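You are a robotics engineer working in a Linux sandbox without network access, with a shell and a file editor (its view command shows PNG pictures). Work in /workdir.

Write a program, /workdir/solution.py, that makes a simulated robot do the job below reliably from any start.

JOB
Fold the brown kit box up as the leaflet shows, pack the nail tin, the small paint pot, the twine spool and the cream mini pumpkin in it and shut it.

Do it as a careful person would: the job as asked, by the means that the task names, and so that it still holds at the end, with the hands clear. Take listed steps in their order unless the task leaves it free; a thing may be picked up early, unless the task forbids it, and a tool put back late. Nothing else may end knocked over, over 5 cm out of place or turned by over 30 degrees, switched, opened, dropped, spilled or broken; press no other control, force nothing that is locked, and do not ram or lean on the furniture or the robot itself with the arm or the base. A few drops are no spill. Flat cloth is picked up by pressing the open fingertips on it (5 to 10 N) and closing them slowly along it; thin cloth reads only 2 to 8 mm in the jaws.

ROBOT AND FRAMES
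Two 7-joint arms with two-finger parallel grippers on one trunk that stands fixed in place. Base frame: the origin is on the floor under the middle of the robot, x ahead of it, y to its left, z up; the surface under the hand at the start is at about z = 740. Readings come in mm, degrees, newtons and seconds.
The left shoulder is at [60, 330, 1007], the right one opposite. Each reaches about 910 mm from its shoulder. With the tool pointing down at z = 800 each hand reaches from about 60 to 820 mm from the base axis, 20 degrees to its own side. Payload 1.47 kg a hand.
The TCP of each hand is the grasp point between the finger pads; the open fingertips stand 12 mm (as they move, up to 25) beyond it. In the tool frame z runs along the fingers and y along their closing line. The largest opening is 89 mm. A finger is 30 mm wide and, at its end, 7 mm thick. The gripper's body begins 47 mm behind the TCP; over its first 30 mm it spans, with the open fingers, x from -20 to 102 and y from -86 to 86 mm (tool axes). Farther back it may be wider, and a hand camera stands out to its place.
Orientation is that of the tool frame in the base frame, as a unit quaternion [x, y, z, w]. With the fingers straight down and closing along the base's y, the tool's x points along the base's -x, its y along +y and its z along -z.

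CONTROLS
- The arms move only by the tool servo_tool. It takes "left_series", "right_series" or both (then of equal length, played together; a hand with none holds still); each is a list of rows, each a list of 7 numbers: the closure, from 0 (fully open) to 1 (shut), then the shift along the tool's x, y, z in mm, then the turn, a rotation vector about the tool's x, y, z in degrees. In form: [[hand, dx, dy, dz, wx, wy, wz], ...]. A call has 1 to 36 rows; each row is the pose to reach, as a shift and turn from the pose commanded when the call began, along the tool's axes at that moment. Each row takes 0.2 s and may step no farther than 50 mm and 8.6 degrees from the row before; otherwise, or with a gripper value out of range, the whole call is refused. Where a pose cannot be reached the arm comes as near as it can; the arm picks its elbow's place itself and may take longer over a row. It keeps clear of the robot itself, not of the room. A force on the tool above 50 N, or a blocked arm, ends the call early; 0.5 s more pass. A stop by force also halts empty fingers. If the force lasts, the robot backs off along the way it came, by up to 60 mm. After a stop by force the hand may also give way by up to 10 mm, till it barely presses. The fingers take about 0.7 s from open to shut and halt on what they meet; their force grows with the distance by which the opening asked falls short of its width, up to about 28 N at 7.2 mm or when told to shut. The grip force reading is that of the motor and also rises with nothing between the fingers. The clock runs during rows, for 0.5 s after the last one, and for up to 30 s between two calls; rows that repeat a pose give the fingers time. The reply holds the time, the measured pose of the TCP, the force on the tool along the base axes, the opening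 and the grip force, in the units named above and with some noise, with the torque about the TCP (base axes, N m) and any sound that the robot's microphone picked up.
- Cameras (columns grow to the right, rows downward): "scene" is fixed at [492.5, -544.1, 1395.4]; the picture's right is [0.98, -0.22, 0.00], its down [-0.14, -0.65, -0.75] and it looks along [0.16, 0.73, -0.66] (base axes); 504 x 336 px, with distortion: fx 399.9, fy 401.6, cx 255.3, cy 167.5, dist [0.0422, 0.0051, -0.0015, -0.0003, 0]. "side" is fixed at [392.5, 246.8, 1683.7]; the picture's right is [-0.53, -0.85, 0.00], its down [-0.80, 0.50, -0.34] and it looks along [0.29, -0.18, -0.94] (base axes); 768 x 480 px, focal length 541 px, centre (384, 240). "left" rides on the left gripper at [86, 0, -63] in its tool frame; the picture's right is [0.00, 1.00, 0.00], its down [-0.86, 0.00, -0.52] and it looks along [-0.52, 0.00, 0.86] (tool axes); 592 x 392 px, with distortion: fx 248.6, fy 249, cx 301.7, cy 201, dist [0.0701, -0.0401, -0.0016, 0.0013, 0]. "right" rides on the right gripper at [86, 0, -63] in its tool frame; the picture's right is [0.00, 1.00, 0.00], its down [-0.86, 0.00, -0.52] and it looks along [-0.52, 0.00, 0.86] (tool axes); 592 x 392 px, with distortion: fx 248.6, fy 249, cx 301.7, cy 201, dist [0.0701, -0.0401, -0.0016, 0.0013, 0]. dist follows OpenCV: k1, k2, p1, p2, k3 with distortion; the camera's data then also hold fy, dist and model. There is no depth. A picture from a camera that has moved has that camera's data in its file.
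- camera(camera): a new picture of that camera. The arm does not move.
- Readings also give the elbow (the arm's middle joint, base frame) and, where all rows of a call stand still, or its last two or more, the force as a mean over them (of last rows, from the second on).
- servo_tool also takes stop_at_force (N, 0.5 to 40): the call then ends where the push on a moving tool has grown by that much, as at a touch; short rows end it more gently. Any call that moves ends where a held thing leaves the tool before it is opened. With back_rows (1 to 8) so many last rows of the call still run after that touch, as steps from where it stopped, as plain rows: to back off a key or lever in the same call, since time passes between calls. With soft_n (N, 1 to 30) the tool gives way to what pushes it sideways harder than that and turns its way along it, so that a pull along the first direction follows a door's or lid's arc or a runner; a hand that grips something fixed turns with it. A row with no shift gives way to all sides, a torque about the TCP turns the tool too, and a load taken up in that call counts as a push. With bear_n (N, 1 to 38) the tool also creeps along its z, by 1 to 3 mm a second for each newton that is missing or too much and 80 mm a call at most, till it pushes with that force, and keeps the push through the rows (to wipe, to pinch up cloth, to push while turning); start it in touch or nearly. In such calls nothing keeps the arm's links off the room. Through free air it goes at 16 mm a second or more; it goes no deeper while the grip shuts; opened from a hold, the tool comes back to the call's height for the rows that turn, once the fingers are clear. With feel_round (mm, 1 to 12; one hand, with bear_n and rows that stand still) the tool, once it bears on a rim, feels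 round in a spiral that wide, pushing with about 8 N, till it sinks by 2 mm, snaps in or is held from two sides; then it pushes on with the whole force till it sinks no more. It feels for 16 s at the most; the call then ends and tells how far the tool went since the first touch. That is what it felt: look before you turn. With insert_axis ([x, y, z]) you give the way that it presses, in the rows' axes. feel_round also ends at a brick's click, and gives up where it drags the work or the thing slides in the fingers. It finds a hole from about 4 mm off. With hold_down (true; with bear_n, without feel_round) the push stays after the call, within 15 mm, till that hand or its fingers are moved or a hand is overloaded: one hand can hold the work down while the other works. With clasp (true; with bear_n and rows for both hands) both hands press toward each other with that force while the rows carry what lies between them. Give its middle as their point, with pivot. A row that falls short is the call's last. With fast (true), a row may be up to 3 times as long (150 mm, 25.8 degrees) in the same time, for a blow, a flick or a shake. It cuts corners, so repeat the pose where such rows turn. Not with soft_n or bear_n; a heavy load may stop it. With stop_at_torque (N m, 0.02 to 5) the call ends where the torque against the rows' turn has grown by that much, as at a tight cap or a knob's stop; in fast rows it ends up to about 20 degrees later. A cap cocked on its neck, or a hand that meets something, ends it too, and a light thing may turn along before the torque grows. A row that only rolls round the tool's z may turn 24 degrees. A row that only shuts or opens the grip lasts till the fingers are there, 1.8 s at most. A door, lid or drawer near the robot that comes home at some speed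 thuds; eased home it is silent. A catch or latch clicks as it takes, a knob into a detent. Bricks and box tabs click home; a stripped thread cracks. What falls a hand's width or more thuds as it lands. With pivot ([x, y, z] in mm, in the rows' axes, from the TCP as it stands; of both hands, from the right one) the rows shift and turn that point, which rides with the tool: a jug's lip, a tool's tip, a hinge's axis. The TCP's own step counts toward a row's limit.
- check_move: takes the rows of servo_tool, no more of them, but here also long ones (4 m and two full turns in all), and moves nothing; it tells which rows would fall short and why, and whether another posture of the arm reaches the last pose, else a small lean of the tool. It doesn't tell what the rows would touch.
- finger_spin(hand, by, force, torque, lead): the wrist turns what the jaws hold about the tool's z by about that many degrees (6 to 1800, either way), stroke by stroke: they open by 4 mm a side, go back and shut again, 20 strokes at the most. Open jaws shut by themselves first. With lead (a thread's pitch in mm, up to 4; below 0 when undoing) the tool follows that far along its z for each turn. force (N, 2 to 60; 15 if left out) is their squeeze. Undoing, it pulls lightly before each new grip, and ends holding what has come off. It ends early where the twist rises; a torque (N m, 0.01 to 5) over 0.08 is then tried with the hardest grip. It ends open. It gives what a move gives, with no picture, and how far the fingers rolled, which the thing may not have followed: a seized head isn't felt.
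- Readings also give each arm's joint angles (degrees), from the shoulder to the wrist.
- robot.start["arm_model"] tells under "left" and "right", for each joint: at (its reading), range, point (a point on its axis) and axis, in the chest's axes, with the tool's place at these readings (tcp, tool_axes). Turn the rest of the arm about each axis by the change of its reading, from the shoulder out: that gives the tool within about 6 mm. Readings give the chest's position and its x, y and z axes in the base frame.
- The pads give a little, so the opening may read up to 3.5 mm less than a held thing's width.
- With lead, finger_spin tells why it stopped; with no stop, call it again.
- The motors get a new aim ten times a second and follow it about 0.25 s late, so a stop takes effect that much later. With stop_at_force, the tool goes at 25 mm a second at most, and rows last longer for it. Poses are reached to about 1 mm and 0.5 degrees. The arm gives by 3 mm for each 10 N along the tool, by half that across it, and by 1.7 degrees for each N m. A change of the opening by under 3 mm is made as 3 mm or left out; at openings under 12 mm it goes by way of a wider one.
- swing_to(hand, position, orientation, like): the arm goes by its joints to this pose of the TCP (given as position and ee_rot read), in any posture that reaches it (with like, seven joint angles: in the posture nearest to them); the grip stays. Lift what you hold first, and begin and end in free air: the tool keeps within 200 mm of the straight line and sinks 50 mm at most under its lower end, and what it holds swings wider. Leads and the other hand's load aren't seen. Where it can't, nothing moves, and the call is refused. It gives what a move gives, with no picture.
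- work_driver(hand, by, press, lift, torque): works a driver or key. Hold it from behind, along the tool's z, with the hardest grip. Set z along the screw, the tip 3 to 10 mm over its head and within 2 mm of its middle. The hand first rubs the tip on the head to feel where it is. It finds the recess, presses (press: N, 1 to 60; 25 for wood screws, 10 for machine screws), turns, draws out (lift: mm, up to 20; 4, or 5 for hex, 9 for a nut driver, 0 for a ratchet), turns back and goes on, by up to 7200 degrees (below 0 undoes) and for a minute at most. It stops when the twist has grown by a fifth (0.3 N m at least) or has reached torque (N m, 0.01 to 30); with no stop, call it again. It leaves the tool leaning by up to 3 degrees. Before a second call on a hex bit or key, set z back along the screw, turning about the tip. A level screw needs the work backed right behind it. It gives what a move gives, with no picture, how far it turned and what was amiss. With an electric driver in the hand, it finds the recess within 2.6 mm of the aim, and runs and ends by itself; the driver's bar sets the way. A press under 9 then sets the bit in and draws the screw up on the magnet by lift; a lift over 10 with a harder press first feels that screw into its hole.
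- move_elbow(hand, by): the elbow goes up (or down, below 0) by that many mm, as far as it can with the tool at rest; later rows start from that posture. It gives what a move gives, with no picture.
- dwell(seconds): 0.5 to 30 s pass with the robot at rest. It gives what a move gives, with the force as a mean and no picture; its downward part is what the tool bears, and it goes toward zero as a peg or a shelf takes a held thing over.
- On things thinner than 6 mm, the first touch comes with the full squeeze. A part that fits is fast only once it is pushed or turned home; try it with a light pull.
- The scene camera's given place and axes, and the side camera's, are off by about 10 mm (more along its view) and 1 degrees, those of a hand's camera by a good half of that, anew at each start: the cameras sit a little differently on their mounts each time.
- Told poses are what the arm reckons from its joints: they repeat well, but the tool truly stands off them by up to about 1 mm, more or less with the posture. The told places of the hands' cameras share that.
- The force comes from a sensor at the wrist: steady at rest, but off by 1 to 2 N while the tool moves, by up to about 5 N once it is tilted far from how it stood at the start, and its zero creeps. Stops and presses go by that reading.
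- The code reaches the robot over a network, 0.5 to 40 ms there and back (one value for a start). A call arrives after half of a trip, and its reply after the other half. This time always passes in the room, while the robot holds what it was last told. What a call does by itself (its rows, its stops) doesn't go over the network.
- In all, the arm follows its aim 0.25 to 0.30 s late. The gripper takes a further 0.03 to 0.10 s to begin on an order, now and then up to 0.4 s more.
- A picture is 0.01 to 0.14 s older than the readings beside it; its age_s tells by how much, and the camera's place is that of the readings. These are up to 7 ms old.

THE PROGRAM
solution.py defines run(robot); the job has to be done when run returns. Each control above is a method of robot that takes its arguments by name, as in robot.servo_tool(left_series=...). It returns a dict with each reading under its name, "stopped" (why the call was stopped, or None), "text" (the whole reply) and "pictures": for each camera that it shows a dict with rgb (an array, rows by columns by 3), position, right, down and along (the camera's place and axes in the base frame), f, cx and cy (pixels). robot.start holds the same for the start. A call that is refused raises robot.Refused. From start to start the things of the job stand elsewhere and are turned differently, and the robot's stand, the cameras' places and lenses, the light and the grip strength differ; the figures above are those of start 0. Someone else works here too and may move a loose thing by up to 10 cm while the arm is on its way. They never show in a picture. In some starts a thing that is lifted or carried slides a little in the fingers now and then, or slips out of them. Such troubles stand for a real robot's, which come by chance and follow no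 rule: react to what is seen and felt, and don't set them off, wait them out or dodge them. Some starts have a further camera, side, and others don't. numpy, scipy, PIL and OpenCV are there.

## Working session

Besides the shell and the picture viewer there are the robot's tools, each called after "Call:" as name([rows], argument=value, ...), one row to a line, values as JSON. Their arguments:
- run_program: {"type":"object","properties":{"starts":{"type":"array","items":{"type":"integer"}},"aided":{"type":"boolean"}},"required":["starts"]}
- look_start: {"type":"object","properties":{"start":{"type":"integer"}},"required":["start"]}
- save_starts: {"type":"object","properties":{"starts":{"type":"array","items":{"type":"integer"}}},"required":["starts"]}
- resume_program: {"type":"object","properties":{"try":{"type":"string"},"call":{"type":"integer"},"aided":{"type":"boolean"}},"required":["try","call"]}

Start 0 reads:
time: 0.0
left_position: [441.3, 300.9, 1038.7]
left_ee_rot: [0.0, 1.0, 0.0, 0.0]
left_force: [0.0, 0.0, 0.0]
left_ft_torque: [0.0, 0.0, 0.0]
left_gripper_width: 88.8
left_gripper_force: 0.0
left_joint angles: [70.0, -34.3, -51.1, 122.7, -26.4, 81.5, -151.5]
left_elbow: [51.0, 474.0, 1268.1]
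right_position: [449.2, -110.9, 1016.9]
right_ee_rot: [0.0, 1.0, 0.0, 0.0]
right_force: [0.0, 0.0, 0.0]
right_ft_torque: [0.0, 0.0, 0.0]
right_gripper_width: 88.8
right_gripper_force: 0.0
right_joint angles: [32.9, -6.0, -3.3, 115.3, -0.4, 70.7, -150.3]
right_elbow: [80.0, -320.9, 1304.1]
chest position: [-0.0, 0.2, 1007.1]
chest axes: [[1.0, -0.0002, 0.0], [0.0002, 1.0, 0.0], [0.0, 0.0, 1.0]]
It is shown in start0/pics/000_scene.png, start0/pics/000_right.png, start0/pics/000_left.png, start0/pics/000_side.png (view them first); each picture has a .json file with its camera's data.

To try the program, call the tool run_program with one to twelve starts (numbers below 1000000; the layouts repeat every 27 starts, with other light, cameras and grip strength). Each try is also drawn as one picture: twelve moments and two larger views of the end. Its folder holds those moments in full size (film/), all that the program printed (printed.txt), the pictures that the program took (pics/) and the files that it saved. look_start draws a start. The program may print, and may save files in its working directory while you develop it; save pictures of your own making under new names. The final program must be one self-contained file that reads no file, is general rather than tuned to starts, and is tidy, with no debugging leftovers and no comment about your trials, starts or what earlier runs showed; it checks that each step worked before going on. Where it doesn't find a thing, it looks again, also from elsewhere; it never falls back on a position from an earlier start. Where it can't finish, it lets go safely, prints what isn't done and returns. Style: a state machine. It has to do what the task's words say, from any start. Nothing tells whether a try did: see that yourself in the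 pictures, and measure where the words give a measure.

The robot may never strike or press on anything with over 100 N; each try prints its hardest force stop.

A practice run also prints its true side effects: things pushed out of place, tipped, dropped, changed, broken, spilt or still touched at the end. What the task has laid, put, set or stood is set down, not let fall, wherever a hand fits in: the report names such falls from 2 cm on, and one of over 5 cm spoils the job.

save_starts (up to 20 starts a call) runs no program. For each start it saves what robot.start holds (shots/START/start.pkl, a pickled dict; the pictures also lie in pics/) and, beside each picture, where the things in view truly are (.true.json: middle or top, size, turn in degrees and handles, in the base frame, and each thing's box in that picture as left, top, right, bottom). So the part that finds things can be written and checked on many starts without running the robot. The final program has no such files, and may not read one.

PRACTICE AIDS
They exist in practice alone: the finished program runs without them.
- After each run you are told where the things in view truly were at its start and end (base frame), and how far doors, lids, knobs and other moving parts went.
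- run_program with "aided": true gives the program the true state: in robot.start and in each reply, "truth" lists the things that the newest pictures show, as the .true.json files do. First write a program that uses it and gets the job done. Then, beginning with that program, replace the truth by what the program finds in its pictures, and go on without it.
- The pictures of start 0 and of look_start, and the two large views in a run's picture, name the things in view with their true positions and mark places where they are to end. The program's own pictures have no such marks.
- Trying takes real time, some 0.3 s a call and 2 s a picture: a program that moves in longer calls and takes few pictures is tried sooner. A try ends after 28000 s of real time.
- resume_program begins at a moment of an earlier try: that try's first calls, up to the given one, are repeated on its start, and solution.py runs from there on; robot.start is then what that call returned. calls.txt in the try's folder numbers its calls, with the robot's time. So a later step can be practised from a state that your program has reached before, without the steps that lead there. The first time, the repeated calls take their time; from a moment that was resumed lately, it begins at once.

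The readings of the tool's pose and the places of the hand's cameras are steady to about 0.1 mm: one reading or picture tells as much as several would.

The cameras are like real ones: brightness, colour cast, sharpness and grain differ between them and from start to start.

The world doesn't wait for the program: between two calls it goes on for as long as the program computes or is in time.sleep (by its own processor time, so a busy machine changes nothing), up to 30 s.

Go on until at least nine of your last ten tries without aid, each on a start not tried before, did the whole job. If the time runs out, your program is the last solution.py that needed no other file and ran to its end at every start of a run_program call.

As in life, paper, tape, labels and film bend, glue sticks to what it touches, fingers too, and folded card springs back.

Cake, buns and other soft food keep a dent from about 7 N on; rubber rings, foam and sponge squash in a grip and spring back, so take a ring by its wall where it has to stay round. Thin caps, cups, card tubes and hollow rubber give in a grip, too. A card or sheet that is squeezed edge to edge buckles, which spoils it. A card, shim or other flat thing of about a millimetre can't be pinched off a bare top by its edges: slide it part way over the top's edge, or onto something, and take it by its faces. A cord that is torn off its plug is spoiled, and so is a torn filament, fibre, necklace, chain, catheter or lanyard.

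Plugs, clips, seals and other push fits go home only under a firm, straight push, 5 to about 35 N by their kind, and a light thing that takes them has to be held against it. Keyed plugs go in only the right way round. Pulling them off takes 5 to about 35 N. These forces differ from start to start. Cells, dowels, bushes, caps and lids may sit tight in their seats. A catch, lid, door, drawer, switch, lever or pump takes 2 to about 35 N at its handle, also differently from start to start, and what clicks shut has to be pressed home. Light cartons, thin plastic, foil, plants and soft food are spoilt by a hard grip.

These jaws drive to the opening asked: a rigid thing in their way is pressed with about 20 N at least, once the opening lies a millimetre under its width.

```bash
cd /workdir; ls -laR . | head -60; cat start0/pics/*.json; nproc; free -g
```

```text
.:
total 16
drwxr-xr-x  4 agent agent 4096 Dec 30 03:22 .
drwxr-xr-x 22 root  root  4096 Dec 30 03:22 ..
drwxr-xr-x  2 agent agent 4096 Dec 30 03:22 pics
drwxr-xr-x  3 agent agent 4096 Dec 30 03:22 start0

./pics:
total 8
drwxr-xr-x 2 agent agent 4096 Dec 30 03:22 .
drwxr-xr-x 4 agent agent 4096 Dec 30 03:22 ..

./start0:
total 12
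drwxr-xr-x 3 agent agent 4096 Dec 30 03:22 .
drwxr-xr-x 4 agent agent 4096 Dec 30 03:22 ..
drwxr-xr-x 2 agent agent 4096 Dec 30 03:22 pics

./start0/pics:
total 1524
drwxr-xr-x 2 agent agent   4096 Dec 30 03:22 .
drwxr-xr-x 3 agent agent   4096 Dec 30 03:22 ..
-rw-r--r-- 1 agent agent    271 Jan  1  1970 000_left.json
-rw-r--r-- 1 agent agent 362713 Jan  1  1970 000_left.png
-rw-r--r-- 1 agent agent    275 Jan  1  1970 000_right.json
-rw-r--r-- 1 agent agent 308742 Jan  1  1970 000_right.png
-rw-r--r-- 1 agent agent    275 Jan  1  1970 000_scene.json
-rw-r--r-- 1 agent agent 284967 Jan  1  1970 000_scene.png
-rw-r--r-- 1 agent agent    195 Jan  1  1970 000_side.json
-rw-r--r-- 1 agent agent 570837 Jan  1  1970 000_side.png
{"position": [355.0, 300.9, 1102.0], "right": [0.0001, 1.0, -0.0005], "down": [0.8565, 0.0001, 0.516], "along": [0.516, -0.0005, -0.8565], "f": 248.6, "cx": 301.7, "cy": 201.0, "fy": 249.0, "dist": [0.0701, -0.0401, -0.0016, 0.0013, 0], "model": "radial", "age_s": 0.039}{"position": [363.3, -111.5, 1080.5], "right": [-0.0002, 1.0, -0.0011], "down": [0.8565, 0.0007, 0.5161], "along": [0.5161, -0.0008, -0.8565], "f": 248.6, "cx": 301.7, "cy": 201.0, "fy": 249.0, "dist": [0.0701, -0.0401, -0.0016, 0.0013, 0], "model": "radial", "age_s": 0.041}{"position": [492.5, -544.1, 1395.4], "right": [0.9763, -0.2166, 0.0], "down": [-0.1434, -0.6463, -0.7495], "along": [0.1623, 0.7317, -0.662], "f": 399.9, "cx": 255.3, "cy": 167.5, "fy": 401.6, "dist": [0.0422, 0.0051, -0.0015, -0.0003, 0], "model": "radial", "age_s": 0.091}{"position": [392.5, 246.8, 1683.7], "right": [-0.5313, -0.8472, 0.0], "down": [-0.7955, 0.4988, -0.344], "along": [0.2914, -0.1827, -0.939], "f": 540.8, "cx": 384.0, "cy": 240.0, "age_s": 0.078}2
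               total        used        free      shared  buff/cache   available
Mem:               3           0           3           0           0           3
Swap:              0           0           0
```

View /workdir/start0/pics/000_scene.png

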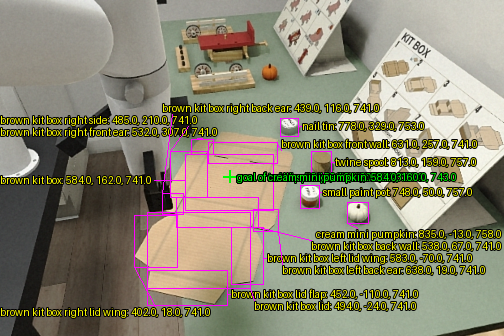

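View /workdir/start0/pics/000_right.png

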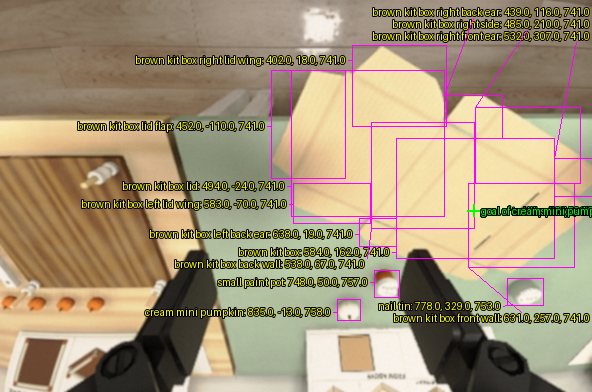

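View /workdir/start0/pics/000_left.png

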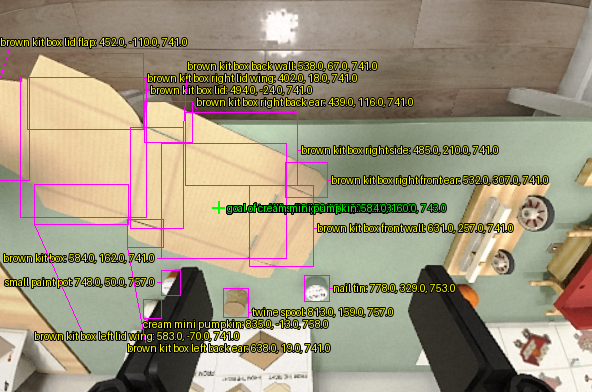

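View /workdir/start0/pics/000_side.png

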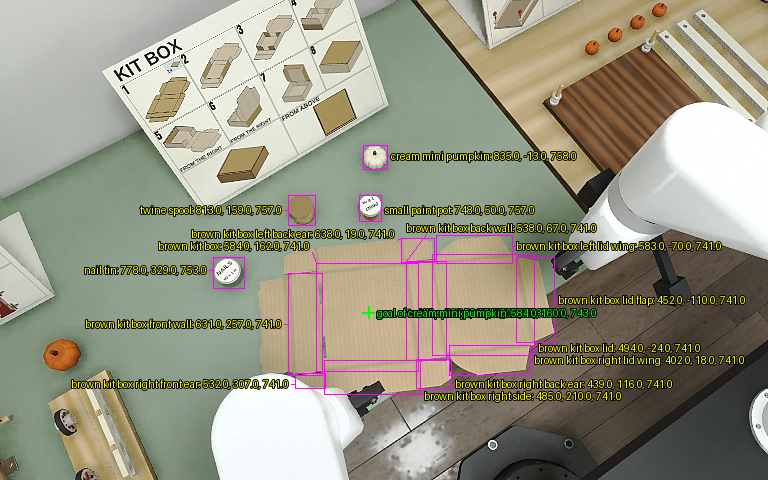

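Call:
save_starts(starts=[0,1,2,3,4,5,6,7,8,9,10,11,12,13,14,15,16,17,18,19])

```text
shots/0: start.pkl, pics/000_scene.true.json, pics/000_right.true.json, pics/000_left.true.json, pics/000_side.true.json
shots/1: start.pkl, pics/000_scene.true.json, pics/000_right.true.json, pics/000_left.true.json, pics/000_side.true.json
shots/2: start.pkl, pics/000_scene.true.json, pics/000_right.true.json, pics/000_left.true.json, pics/000_side.true.json
shots/3: start.pkl, pics/000_scene.true.json, pics/000_right.true.json, pics/000_left.true.json, pics/000_side.true.json
shots/4: start.pkl, pics/000_scene.true.json, pics/000_right.true.json, pics/000_left.true.json, pics/000_side.true.json
shots/5: start.pkl, pics/000_scene.true.json, pics/000_right.true.json, pics/000_left.true.json, pics/000_side.true.json
shots/6: start.pkl, pics/000_scene.true.json, pics/000_right.true.json, pics/000_left.true.json, pics/000_side.true.json
shots/7: start.pkl, pics/000_scene.true.json, pics/000_right.true.json, pics/000_left.true.json, pics/000_side.true.json
shots/8: start.pkl, pics/000_scene.true.json, pics/000_right.true.json, pics/000_left.true.json, pics/000_side.true.json
shots/9: start.pkl, pics/000_scene.true.json, pics/000_right.true.json, pics/000_left.true.json, pics/000_side.true.json
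shots/10: start.pkl, pics/000_scene.true.json, pics/000_right.true.json, pics/000_left.true.json, pics/000_side.true.json
shots/11: start.pkl, pics/000_scene.true.json, pics/000_right.true.json, pics/000_left.true.json, pics/000_side.true.json
shots/12: start.pkl, pics/000_scene.true.json, pics/000_right.true.json, pics/000_left.true.json, pics/000_side.true.json
shots/13: start.pkl, pics/000_scene.true.json, pics/000_right.true.json, pics/000_left.true.json, pics/000_side.true.json
shots/14: start.pkl, pics/000_scene.true.json, pics/000_right.true.json, pics/000_left.true.json, pics/000_side.true.json
shots/15: start.pkl, pics/000_scene.true.json, pics/000_right.true.json, pics/000_left.true.json, pics/000_side.true.json
shots/16: start.pkl, pics/000_scene.true.json, pics/000_right.true.json, pics/000_left.true.json, pics/000_side.true.json
shots/17: start.pkl, pics/000_scene.true.json, pics/000_right.true.json, pics/000_left.true.json, pics/000_side.true.json
shots/18: start.pkl, pics/000_scene.true.json, pics/000_right.true.json, pics/000_left.true.json, pics/000_side.true.json
shots/19: start.pkl, pics/000_scene.true.json, pics/000_right.true.json, pics/000_left.true.json, pics/000_side.true.json
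```

Call:
save_starts(starts=[20,21,22,23,24,25,26])

```text
shots/20: start.pkl, pics/000_scene.true.json, pics/000_right.true.json, pics/000_left.true.json, pics/000_side.true.json
shots/21: start.pkl, pics/000_scene.true.json, pics/000_right.true.json, pics/000_left.true.json, pics/000_side.true.json
shots/22: start.pkl, pics/000_scene.true.json, pics/000_right.true.json, pics/000_left.true.json, pics/000_side.true.json
shots/23: start.pkl, pics/000_scene.true.json, pics/000_right.true.json, pics/000_left.true.json, pics/000_side.true.json
shots/24: start.pkl, pics/000_scene.true.json, pics/000_right.true.json, pics/000_left.true.json, pics/000_side.true.json
shots/25: start.pkl, pics/000_scene.true.json, pics/000_right.true.json, pics/000_left.true.json, pics/000_side.true.json
shots/26: start.pkl, pics/000_scene.true.json, pics/000_right.true.json, pics/000_left.true.json, pics/000_side.true.json
```

```bash
cd /workdir; ls shots/0 shots/0/pics; cat shots/0/pics/000_side.true.json; python3 -c "
import pickle
d=pickle.load(open('shots/0/start.pkl','rb'))
for k,v in d.items():
    if k=='pictures': print(k,{c:list(p.keys()) for c,p in v.items()})
    else: print(k,v)
"
```

```text
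shots/0:
pics
start.pkl

shots/0/pics:
000_left.json
000_left.png
000_left.true.json
000_right.json
000_right.png
000_right.true.json
000_scene.json
000_scene.png
000_scene.true.json
000_side.json
000_side.png
000_side.true.json
{"time_s": 0.0, "things": [{"name": "brown kit box", "centre": [584.0, 162.0, 741.0], "size": [173.0, 163.0, 3.0], "yaw": 154.0, "tilt": 0, "foot_top_z": [740.0, 743.0], "box": [316, 263, 418, 371]}, {"name": "nail tin", "centre": [778.0, 329.0, 753.0], "size": [50.0, 50.0, 26.0], "yaw": -77.0, "tilt": 0, "foot_top_z": [740.0, 766.0], "box": [213, 257, 244, 288]}, {"name": "brown kit box inside", "top": [584.0, 160.0, 743.0], "size": [146.0, 126.0], "yaw": 154.0}, {"name": "small paint pot", "centre": [748.0, 50.0, 757.0], "size": [40.0, 40.0, 35.0], "yaw": 87.0, "tilt": 0, "foot_top_z": [740.0, 775.0], "box": [359, 195, 381, 221]}, {"name": "twine spool", "centre": [813.0, 159.0, 757.0], "size": [45.0, 45.0, 34.0], "yaw": 169.0, "tilt": 0, "foot_top_z": [740.0, 774.0], "box": [288, 195, 315, 225]}, {"name": "cream mini pumpkin", "centre": [835.0, -13.0, 758.0], "size": [46.0, 44.0, 37.0], "yaw": -25.0, "tilt": 0, "foot_top_z": [740.0, 777.0], "box": [363, 145, 387, 169]}, {"name": "brown kit box lid flap", "centre": [452.0, -110.0, 741.0], "handles": [[447.0, -121.0, 741.0]], "moves": "turns", "axis": [-0.9, 0.44, 0.0], "pivot": [461.0, -92.0, 741.0], "now": 0.0, "shut_open": [90.0, 0.0], "box": [516, 257, 554, 342]}, {"name": "brown kit box lid", "centre": [494.0, -24.0, 741.0], "moves": "turns", "axis": [-0.9, 0.44, 0.0], "pivot": [528.0, 45.0, 741.0], "now": -0.0, "shut_open": [90.0, 0.0], "box": [432, 254, 534, 355]}, {"name": "brown kit box right lid wing", "centre": [402.0, 18.0, 741.0], "handles": [[385.0, 14.0, 741.0]], "moves": "turns",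 "axis": [0.44, 0.9, 0.0], "pivot": [420.0, 12.0, 741.0], "now": 0.0, "shut_open": [90.0, 0.0], "box": [449, 345, 530, 375]}, {"name": "brown kit box left lid wing", "centre": [583.0, -70.0, 741.0], "handles": [[590.0, -86.0, 741.0]], "moves": "turns", "axis": [-0.44, -0.9, 0.0], "pivot": [568.0, -60.0, 741.0], "now": 0.0, "shut_open": [90.0, 0.0], "box": [436, 235, 512, 263]}, {"name": "brown kit box right front ear", "centre": [532.0, 307.0, 741.0], "handles": [[546.0, 326.0, 741.0]], "moves": "turns", "axis": [0.9, -0.44, 0.0], "pivot": [519.0, 281.0, 741.0], "now": -0.0, "shut_open": [90.0, 0.0], "box": [295, 373, 325, 388]}, {"name": "brown kit box right side", "centre": [485.0, 210.0, 741.0], "moves": "turns", "axis": [0.44, 0.9, 0.0], "pivot": [507.0, 200.0, 741.0], "now": 0.0, "shut_open": [90.0, 0.0], "box": [324, 360, 420, 394]}, {"name": "brown kit box back wall", "centre": [538.0, 67.0, 741.0], "moves": "turns", "axis": [-0.9, 0.44, 0.0], "pivot": [549.0, 89.0, 741.0], "now": -0.0, "shut_open": [90.0, 0.0], "box": [406, 261, 446, 360]}, {"name": "brown kit box right back ear", "centre": [439.0, 116.0, 741.0], "handles": [[434.0, 95.0, 741.0]], "moves": "turns", "axis": [-0.9, 0.44, 0.0], "pivot": [450.0, 140.0, 741.0], "now": 0.0, "shut_open": [90.0, 0.0], "box": [416, 359, 451, 388]}, {"name": "brown kit box front wall", "centre": [631.0, 257.0, 741.0], "moves": "turns", "axis": [0.9, -0.44, 0.0], "pivot": [620.0, 235.0, 741.0], "now": -0.0, "shut_open": [90.0, 0.0], "box": [288, 273, 322, 375]}, {"name": "brown kit box left back ear", "centre": [638.0, 19.0, 741.0], "handles": [[620.0, 5.0, 741.0]], "moves": "turns", "axis": [-0.9, 0.44, 0.0], "pivot": [650.0, 43.0, 741.0], "now": 0.0, "shut_open": [90.0, 0.0], "box": [401, 238, 434, 262]}]}stopped None
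text time: 0.0
left_position: [441.3, 300.9, 1038.7]
left_ee_rot: [0.0, 1.0, 0.0, 0.0]
left_force: [0.0, 0.0, 0.0]
left_ft_torque: [0.0, 0.0, 0.0]
left_gripper_width: 88.8
left_gripper_force: 0.0
left_joint angles: [70.0, -34.3, -51.1, 122.7, -26.4, 81.5, -151.5]
left_elbow: [51.0, 474.0, 1268.1]
right_position: [449.2, -110.9, 1016.9]
right_ee_rot: [0.0, 1.0, 0.0, 0.0]
right_force: [0.0, 0.0, 0.0]
right_ft_torque: [0.0, 0.0, 0.0]
right_gripper_width: 88.8
right_gripper_force: 0.0
right_joint angles: [32.9, -6.0, -3.3, 115.3, -0.4, 70.7, -150.3]
right_elbow: [80.0, -320.9, 1304.1]
chest position: [-0.0, 0.2, 1007.1]
chest axes: [[1.0, -0.0002, 0.0], [0.0002, 1.0, 0.0], [0.0, 0.0, 1.0]]
time 0.0
left_position [441.3, 300.9, 1038.7]
left_ee_rot [0.0, 1.0, 0.0, 0.0]
left_force [0.0, 0.0, 0.0]
left_ft_torque [0.0, 0.0, 0.0]
left_gripper_width 88.8
left_gripper_force 0.0
left_joint angles [70.0, -34.3, -51.1, 122.7, -26.4, 81.5, -151.5]
left_elbow [51.0, 474.0, 1268.1]
right_position [449.2, -110.9, 1016.9]
right_ee_rot [0.0, 1.0, 0.0, 0.0]
right_force [0.0, 0.0, 0.0]
right_ft_torque [0.0, 0.0, 0.0]
right_gripper_width 88.8
right_gripper_force 0.0
right_joint angles [32.9, -6.0, -3.3, 115.3, -0.4, 70.7, -150.3]
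right_elbow [80.0, -320.9, 1304.1]
chest position [-0.0, 0.2, 1007.1]
chest axes [[1.0, -0.0002, 0.0], [0.0002, 1.0, 0.0], [0.0, 0.0, 1.0]]
pictures {'scene': ['position', 'right', 'down', 'along', 'f', 'cx', 'cy', 'fy', 'dist', 'model', 'age_s', 'rgb'], 'right': ['position', 'right', 'down', 'along', 'f', 'cx', 'cy', 'fy', 'dist', 'model', 'age_s', 'rgb'], 'left': ['position', 'right', 'down', 'along', 'f', 'cx', 'cy', 'fy', 'dist', 'model', 'age_s', 'rgb'], 'side': ['position', 'right', 'down', 'along', 'f', 'cx', 'cy', 'age_s', 'rgb']}
arm_model {'left': {'at': [70.02, -34.3, -51.12, 122.67, -26.36, 81.48, -151.48], 'range': [[-175.0, 175.0], [-116.0, 118.0], [-175.0, 175.0], [-3.0, 181.0], [-175.0, 175.0], [-95.0, 178.0], [-175.0, 175.0]], 'point': [[60.0, 330.0, 0.0], [60.0, 330.0, 0.0], [3.6, 485.2, 242.1], [51.3, 473.5, 260.6], [374.4, 337.1, 278.6], [374.4, 337.1, 278.6], [441.2, 300.9, 181.6]], 'axis': [[0.0, 0.0, -1.0], [0.9398, 0.3417, 0.0], [0.1925, -0.5296, -0.8261], [0.3702, 0.8189, -0.4386], [-0.869, 0.4722, 0.1481], [0.4775, 0.8786, 0.0004], [-0.0002, -0.0004, 1.0]], 'slides': [False, False, False, False, False, False, False], 'tcp': [441.2, 300.9, 31.8], 'tool_axes': [[-1.0, 0.0, -0.0002], [0.0, 1.0, 0.0004], [0.0002, 0.0004, -1.0]]}, 'right': {'at': [32.89, -5.96, -3.33, 115.25, -0.37, 70.69, -150.31], 'range': [[-175.0, 175.0], [-116.0, 118.0], [-175.0, 175.0], [-3.0, 181.0], [-175.0, 175.0], [-95.0, 178.0], [-175.0, 175.0]], 'point': [[60.0, -330.0, 0.0], [60.0, -330.0, 0.0], [34.4, -346.5, 291.4], [79.9, -320.8, 296.9], [383.2, -148.4, 256.8], [383.2, -148.4, 256.8], [449.2, -110.7, 159.8]], 'axis': [[0.0, 0.0, 1.0], [-0.543, 0.8397, 0.0], [-0.0872, -0.0564, 0.9946], [-0.4936, 0.8697, 0.006], [0.8198, 0.4676, -0.3305], [-0.4955, 0.8686, -0.0001], [0.0002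, 0.0, -1.0]], 'slides': [False, False, False, False, False, False, False], 'tcp': [449.2, -110.7, 10.0], 'tool_axes': [[-1.0, -0.0001, -0.0002], [-0.0001, 1.0, 0.0], [0.0002, 0.0, -1.0]]}}
```

View /workdir/shots/0/pics/000_side.png

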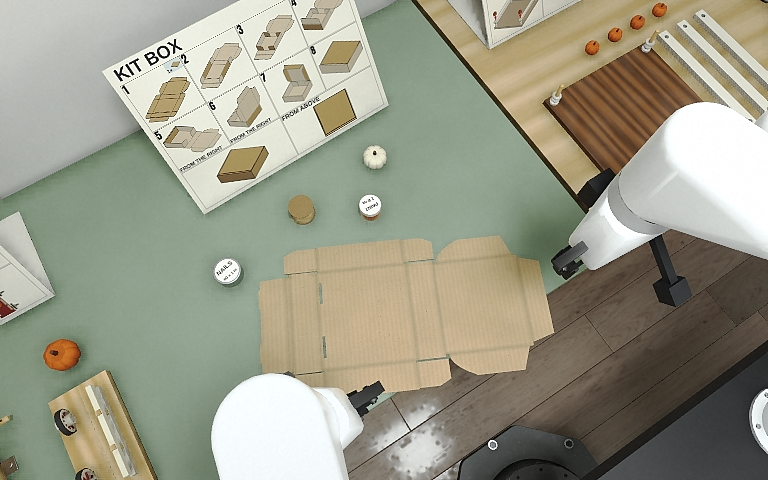

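```bash
cd /workdir; python3 -c "
import json,glob
for s in range(27):
    th={}
    for f in glob.glob(f'shots/{s}/pics/*.true.json'):
        for t in json.load(open(f))['things']: th[t['name']]=t
    b=th['brown kit box']; i=th.get('brown kit box inside')
    print(s,b['centre'],b['size'],b['yaw'],i and i['size'], len(th), [ (n[:5],th[n]['centre'][:2],th[n]['size']) for n in th if not n.startswith('brown')])
allnames=set()
for f in glob.glob('shots/*/pics/*.true.json'):
    for t in json.load(open(f))['things']: allnames.add(t['name'])
print(allnames)
"
python3 -c "
from PIL import Image
import os
for k in range(3):
    W=Image.new('RGB',(768*3,480*3))
    for i in range(9):
        s=k*9+i
        W.paste(Image.open(f'shots/{s}/pics/000_side.png'),((i%3)*768,(i//3)*480))
    W.save(f'pics/side{k}.png')
"
```

```text
0 [584.0, 162.0, 741.0] [173.0, 163.0, 3.0] 154.0 [146.0, 126.0] 16 [('nail ', [778.0, 329.0], [50.0, 50.0, 26.0]), ('small', [748.0, 50.0], [40.0, 40.0, 35.0]), ('twine', [813.0, 159.0], [45.0, 45.0, 34.0]), ('cream', [835.0, -13.0], [46.0, 44.0, 37.0])]
1 [566.0, 70.0, 741.0] [173.0, 163.0, 3.0] -10.0 [146.0, 126.0] 16 [('nail ', [787.0, 191.0], [50.0, 50.0, 26.0]), ('small', [812.0, 28.0], [40.0, 40.0, 35.0]), ('twine', [768.0, -116.0], [45.0, 45.0, 34.0]), ('cream', [606.0, -188.0], [46.0, 44.0, 37.0])]
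2 [596.0, 140.0, 741.0] [173.0, 163.0, 3.0] 169.0 [146.0, 126.0] 16 [('nail ', [722.0, 450.0], [50.0, 50.0, 26.0]), ('small', [796.0, 221.0], [40.0, 40.0, 35.0]), ('twine', [817.0, 28.0], [45.0, 45.0, 34.0]), ('cream', [782.0, -93.0], [46.0, 44.0, 37.0])]
3 [609.0, -6.0, 741.0] [173.0, 163.0, 3.0] -5.0 [146.0, 126.0] 16 [('nail ', [789.0, 147.0], [50.0, 50.0, 26.0]), ('small', [821.0, 68.0], [40.0, 40.0, 35.0]), ('twine', [809.0, -97.0], [45.0, 45.0, 34.0]), ('cream', [758.0, -210.0], [46.0, 44.0, 37.0])]
4 [588.0, 112.0, 741.0] [173.0, 163.0, 3.0] 175.0 [146.0, 126.0] 16 [('nail ', [755.0, 387.0], [50.0, 50.0, 26.0]), ('small', [804.0, 223.0], [40.0, 40.0, 35.0]), ('twine', [806.0, 101.0], [45.0, 45.0, 34.0]), ('cream', [781.0, -18.0], [46.0, 44.0, 37.0])]
5 [613.0, 75.0, 741.0] [173.0, 163.0, 3.0] 162.0 [146.0, 126.0] 16 [('nail ', [801.0, 246.0], [50.0, 50.0, 26.0]), ('small', [773.0, -63.0], [40.0, 40.0, 35.0]), ('twine', [743.0, -185.0], [45.0, 45.0, 34.0]), ('cream', [855.0, -82.0], [46.0, 44.0, 37.0])]
6 [575.0, 189.0, 741.0] [173.0, 163.0, 3.0] 164.0 [146.0, 126.0] 16 [('nail ', [814.0, 194.0], [50.0, 50.0, 26.0]), ('small', [691.0, -50.0], [40.0, 40.0, 35.0]), ('twine', [781.0, 76.0], [45.0, 45.0, 34.0]), ('cream', [810.0, -169.0], [46.0, 44.0, 37.0])]
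7 [534.0, -58.0, 741.0] [173.0, 163.0, 3.0] 177.0 [146.0, 126.0] 16 [('nail ', [828.0, 58.0], [50.0, 50.0, 26.0]), ('small', [743.0, 19.0], [40.0, 40.0, 35.0]), ('twine', [794.0, -303.0], [45.0, 45.0, 34.0]), ('cream', [790.0, -132.0], [46.0, 44.0, 37.0])]
8 [548.0, 202.0, 741.0] [173.0, 163.0, 3.0] 2.0 [146.0, 126.0] 16 [('nail ', [794.0, 368.0], [50.0, 50.0, 26.0]), ('small', [758.0, 76.0], [40.0, 40.0, 35.0]), ('twine', [691.0, -98.0], [45.0, 45.0, 34.0]), ('cream', [739.0, 244.0], [46.0, 44.0, 37.0])]
9 [580.0, 142.0, 741.0] [173.0, 163.0, 3.0] -170.0 [146.0, 126.0] 16 [('nail ', [751.0, 357.0], [50.0, 50.0, 26.0]), ('small', [819.0, -66.0], [40.0, 40.0, 35.0]), ('twine', [807.0, 36.0], [45.0, 45.0, 34.0]), ('cream', [792.0, 194.0], [46.0, 44.0, 37.0])]
10 [592.0, 137.0, 741.0] [173.0, 163.0, 3.0] -178.0 [146.0, 126.0] 16 [('nail ', [716.0, 389.0], [50.0, 50.0, 26.0]), ('small', [806.0, 219.0], [40.0, 40.0, 35.0]), ('twine', [792.0, -3.0], [45.0, 45.0, 34.0]), ('cream', [830.0, -107.0], [46.0, 44.0, 37.0])]
11 [626.0, 138.0, 741.0] [173.0, 163.0, 3.0] 176.0 [146.0, 126.0] 14 [('nail ', [862.0, 126.0], [50.0, 50.0, 26.0]), ('small', [818.0, -27.0], [40.0, 40.0, 35.0]), ('twine', [838.0, -103.0], [45.0, 45.0, 34.0]), ('cream', [808.0, -196.0], [46.0, 44.0, 37.0])]
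12 [594.0, -2.0, 741.0] [173.0, 163.0, 3.0] 21.0 [146.0, 126.0] 16 [('nail ', [836.0, 32.0], [50.0, 50.0, 26.0]), ('small', [761.0, 181.0], [40.0, 40.0, 35.0]), ('twine', [831.0, -187.0], [45.0, 45.0, 34.0]), ('cream', [738.0, -250.0], [46.0, 44.0, 37.0])]
13 [554.0, 136.0, 741.0] [173.0, 163.0, 3.0] 180.0 [146.0, 126.0] 16 [('nail ', [755.0, 171.0], [50.0, 50.0, 26.0]), ('small', [803.0, 68.0], [40.0, 40.0, 35.0]), ('twine', [797.0, -6.0], [45.0, 45.0, 34.0]), ('cream', [825.0, -102.0], [46.0, 44.0, 37.0])]
14 [577.0, 128.0, 741.0] [173.0, 163.0, 3.0] 159.0 [146.0, 126.0] 16 [('nail ', [814.0, 141.0], [50.0, 50.0, 26.0]), ('small', [817.0, 226.0], [40.0, 40.0, 35.0]), ('twine', [789.0, 30.0], [45.0, 45.0, 34.0]), ('cream', [696.0, -69.0], [46.0, 44.0, 37.0])]
15 [544.0, 51.0, 741.0] [173.0, 163.0, 3.0] 169.0 [146.0, 126.0] 16 [('nail ', [733.0, 9.0], [50.0, 50.0, 26.0]), ('small', [772.0, 210.0], [40.0, 40.0, 35.0]), ('twine', [787.0, 92.0], [45.0, 45.0, 34.0]), ('cream', [818.0, -106.0], [46.0, 44.0, 37.0])]
16 [595.0, 48.0, 741.0] [173.0, 163.0, 3.0] 20.0 [146.0, 126.0] 16 [('nail ', [744.0, 214.0], [50.0, 50.0, 26.0]), ('small', [813.0, -30.0], [40.0, 40.0, 35.0]), ('twine', [806.0, 67.0], [45.0, 45.0, 34.0]), ('cream', [714.0, -199.0], [46.0, 44.0, 37.0])]
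17 [598.0, 99.0, 741.0] [173.0, 163.0, 3.0] 30.0 [146.0, 126.0] 16 [('nail ', [773.0, 195.0], [50.0, 50.0, 26.0]), ('small', [818.0, -23.0], [40.0, 40.0, 35.0]), ('twine', [829.0, 51.0], [45.0, 45.0, 34.0]), ('cream', [810.0, -172.0], [46.0, 44.0, 37.0])]
18 [632.0, 261.0, 741.0] [173.0, 163.0, 3.0] 179.0 [146.0, 126.0] 15 [('nail ', [817.0, 202.0], [50.0, 50.0, 26.0]), ('small', [811.0, 123.0], [40.0, 40.0, 35.0]), ('twine', [846.0, 44.0], [45.0, 45.0, 34.0]), ('cream', [793.0, -105.0], [46.0, 44.0, 37.0])]
19 [578.0, -30.0, 741.0] [173.0, 163.0, 3.0] 148.0 [146.0, 126.0] 16 [('nail ', [730.0, 176.0], [50.0, 50.0, 26.0]), ('small', [839.0, -61.0], [40.0, 40.0, 35.0]), ('twine', [744.0, -299.0], [45.0, 45.0, 34.0]), ('cream', [699.0, -219.0], [46.0, 44.0, 37.0])]
20 [542.0, 124.0, 741.0] [173.0, 163.0, 3.0] 151.0 [146.0, 126.0] 16 [('nail ', [759.0, 126.0], [50.0, 50.0, 26.0]), ('small', [694.0, -68.0], [40.0, 40.0, 35.0]), ('twine', [782.0, 38.0], [45.0, 45.0, 34.0]), ('cream', [744.0, 324.0], [46.0, 44.0, 37.0]), ('napki', [580.0, -505.0], [270.0, 270.0, 68.0])]
21 [594.0, 58.0, 741.0] [173.0, 163.0, 3.0] 21.0 [146.0, 126.0] 16 [('nail ', [868.0, 193.0], [50.0, 50.0, 26.0]), ('small', [793.0, 215.0], [40.0, 40.0, 35.0]), ('twine', [758.0, 141.0], [45.0, 45.0, 34.0]), ('cream', [819.0, 0.0], [46.0, 44.0, 37.0])]
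22 [622.0, 29.0, 741.0] [173.0, 163.0, 3.0] 158.0 [146.0, 126.0] 16 [('nail ', [859.0, 278.0], [50.0, 50.0, 26.0]), ('small', [881.0, 130.0], [40.0, 40.0, 35.0]), ('twine', [809.0, -138.0], [45.0, 45.0, 34.0]), ('cream', [812.0, -34.0], [46.0, 44.0, 37.0])]
23 [538.0, 95.0, 741.0] [173.0, 163.0, 3.0] 142.0 [146.0, 126.0] 16 [('nail ', [775.0, 65.0], [50.0, 50.0, 26.0]), ('small', [701.0, -55.0], [40.0, 40.0, 35.0]), ('twine', [719.0, -201.0], [45.0, 45.0, 34.0]), ('cream', [832.0, -14.0], [46.0, 44.0, 37.0])]
24 [615.0, 147.0, 741.0] [173.0, 163.0, 3.0] -178.0 [146.0, 126.0] 16 [('nail ', [812.0, 201.0], [50.0, 50.0, 26.0]), ('small', [793.0, -7.0], [40.0, 40.0, 35.0]), ('twine', [829.0, -145.0], [45.0, 45.0, 34.0]), ('cream', [827.0, -230.0], [46.0, 44.0, 37.0]), ('napki', [630.0, -605.0], [270.0, 270.0, 68.0])]
25 [545.0, 227.0, 741.0] [173.0, 163.0, 3.0] -164.0 [146.0, 126.0] 16 [('nail ', [775.0, 431.0], [50.0, 50.0, 26.0]), ('small', [769.0, 177.0], [40.0, 40.0, 35.0]), ('twine', [803.0, -49.0], [45.0, 45.0, 34.0]), ('cream', [783.0, 38.0], [46.0, 44.0, 37.0])]
26 [536.0, 78.0, 741.0] [173.0, 163.0, 3.0] 159.0 [146.0, 126.0] 16 [('nail ', [750.0, 350.0], [50.0, 50.0, 26.0]), ('small', [775.0, 268.0], [40.0, 40.0, 35.0]), ('twine', [825.0, 107.0], [45.0, 45.0, 34.0]), ('cream', [798.0, 10.0], [46.0, 44.0, 37.0])]
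{'brown kit box back wall', 'nail tin', 'brown kit box', 'brown kit box inside', 'brown kit box inner wall', 'brown kit box right front ear', 'brown kit box lid', 'brown kit box left back ear', 'brown kit box lid flap', 'small paint pot', 'brown kit box left side', 'brown kit box front wall', 'brown kit box left front ear', 'brown kit box left lid wing', 'brown kit box right back ear', 'cream mini pumpkin', 'brown kit box right lid wing', 'twine spool', 'brown kit box right side', 'brown kit box wall top', 'napkin holder'}
```

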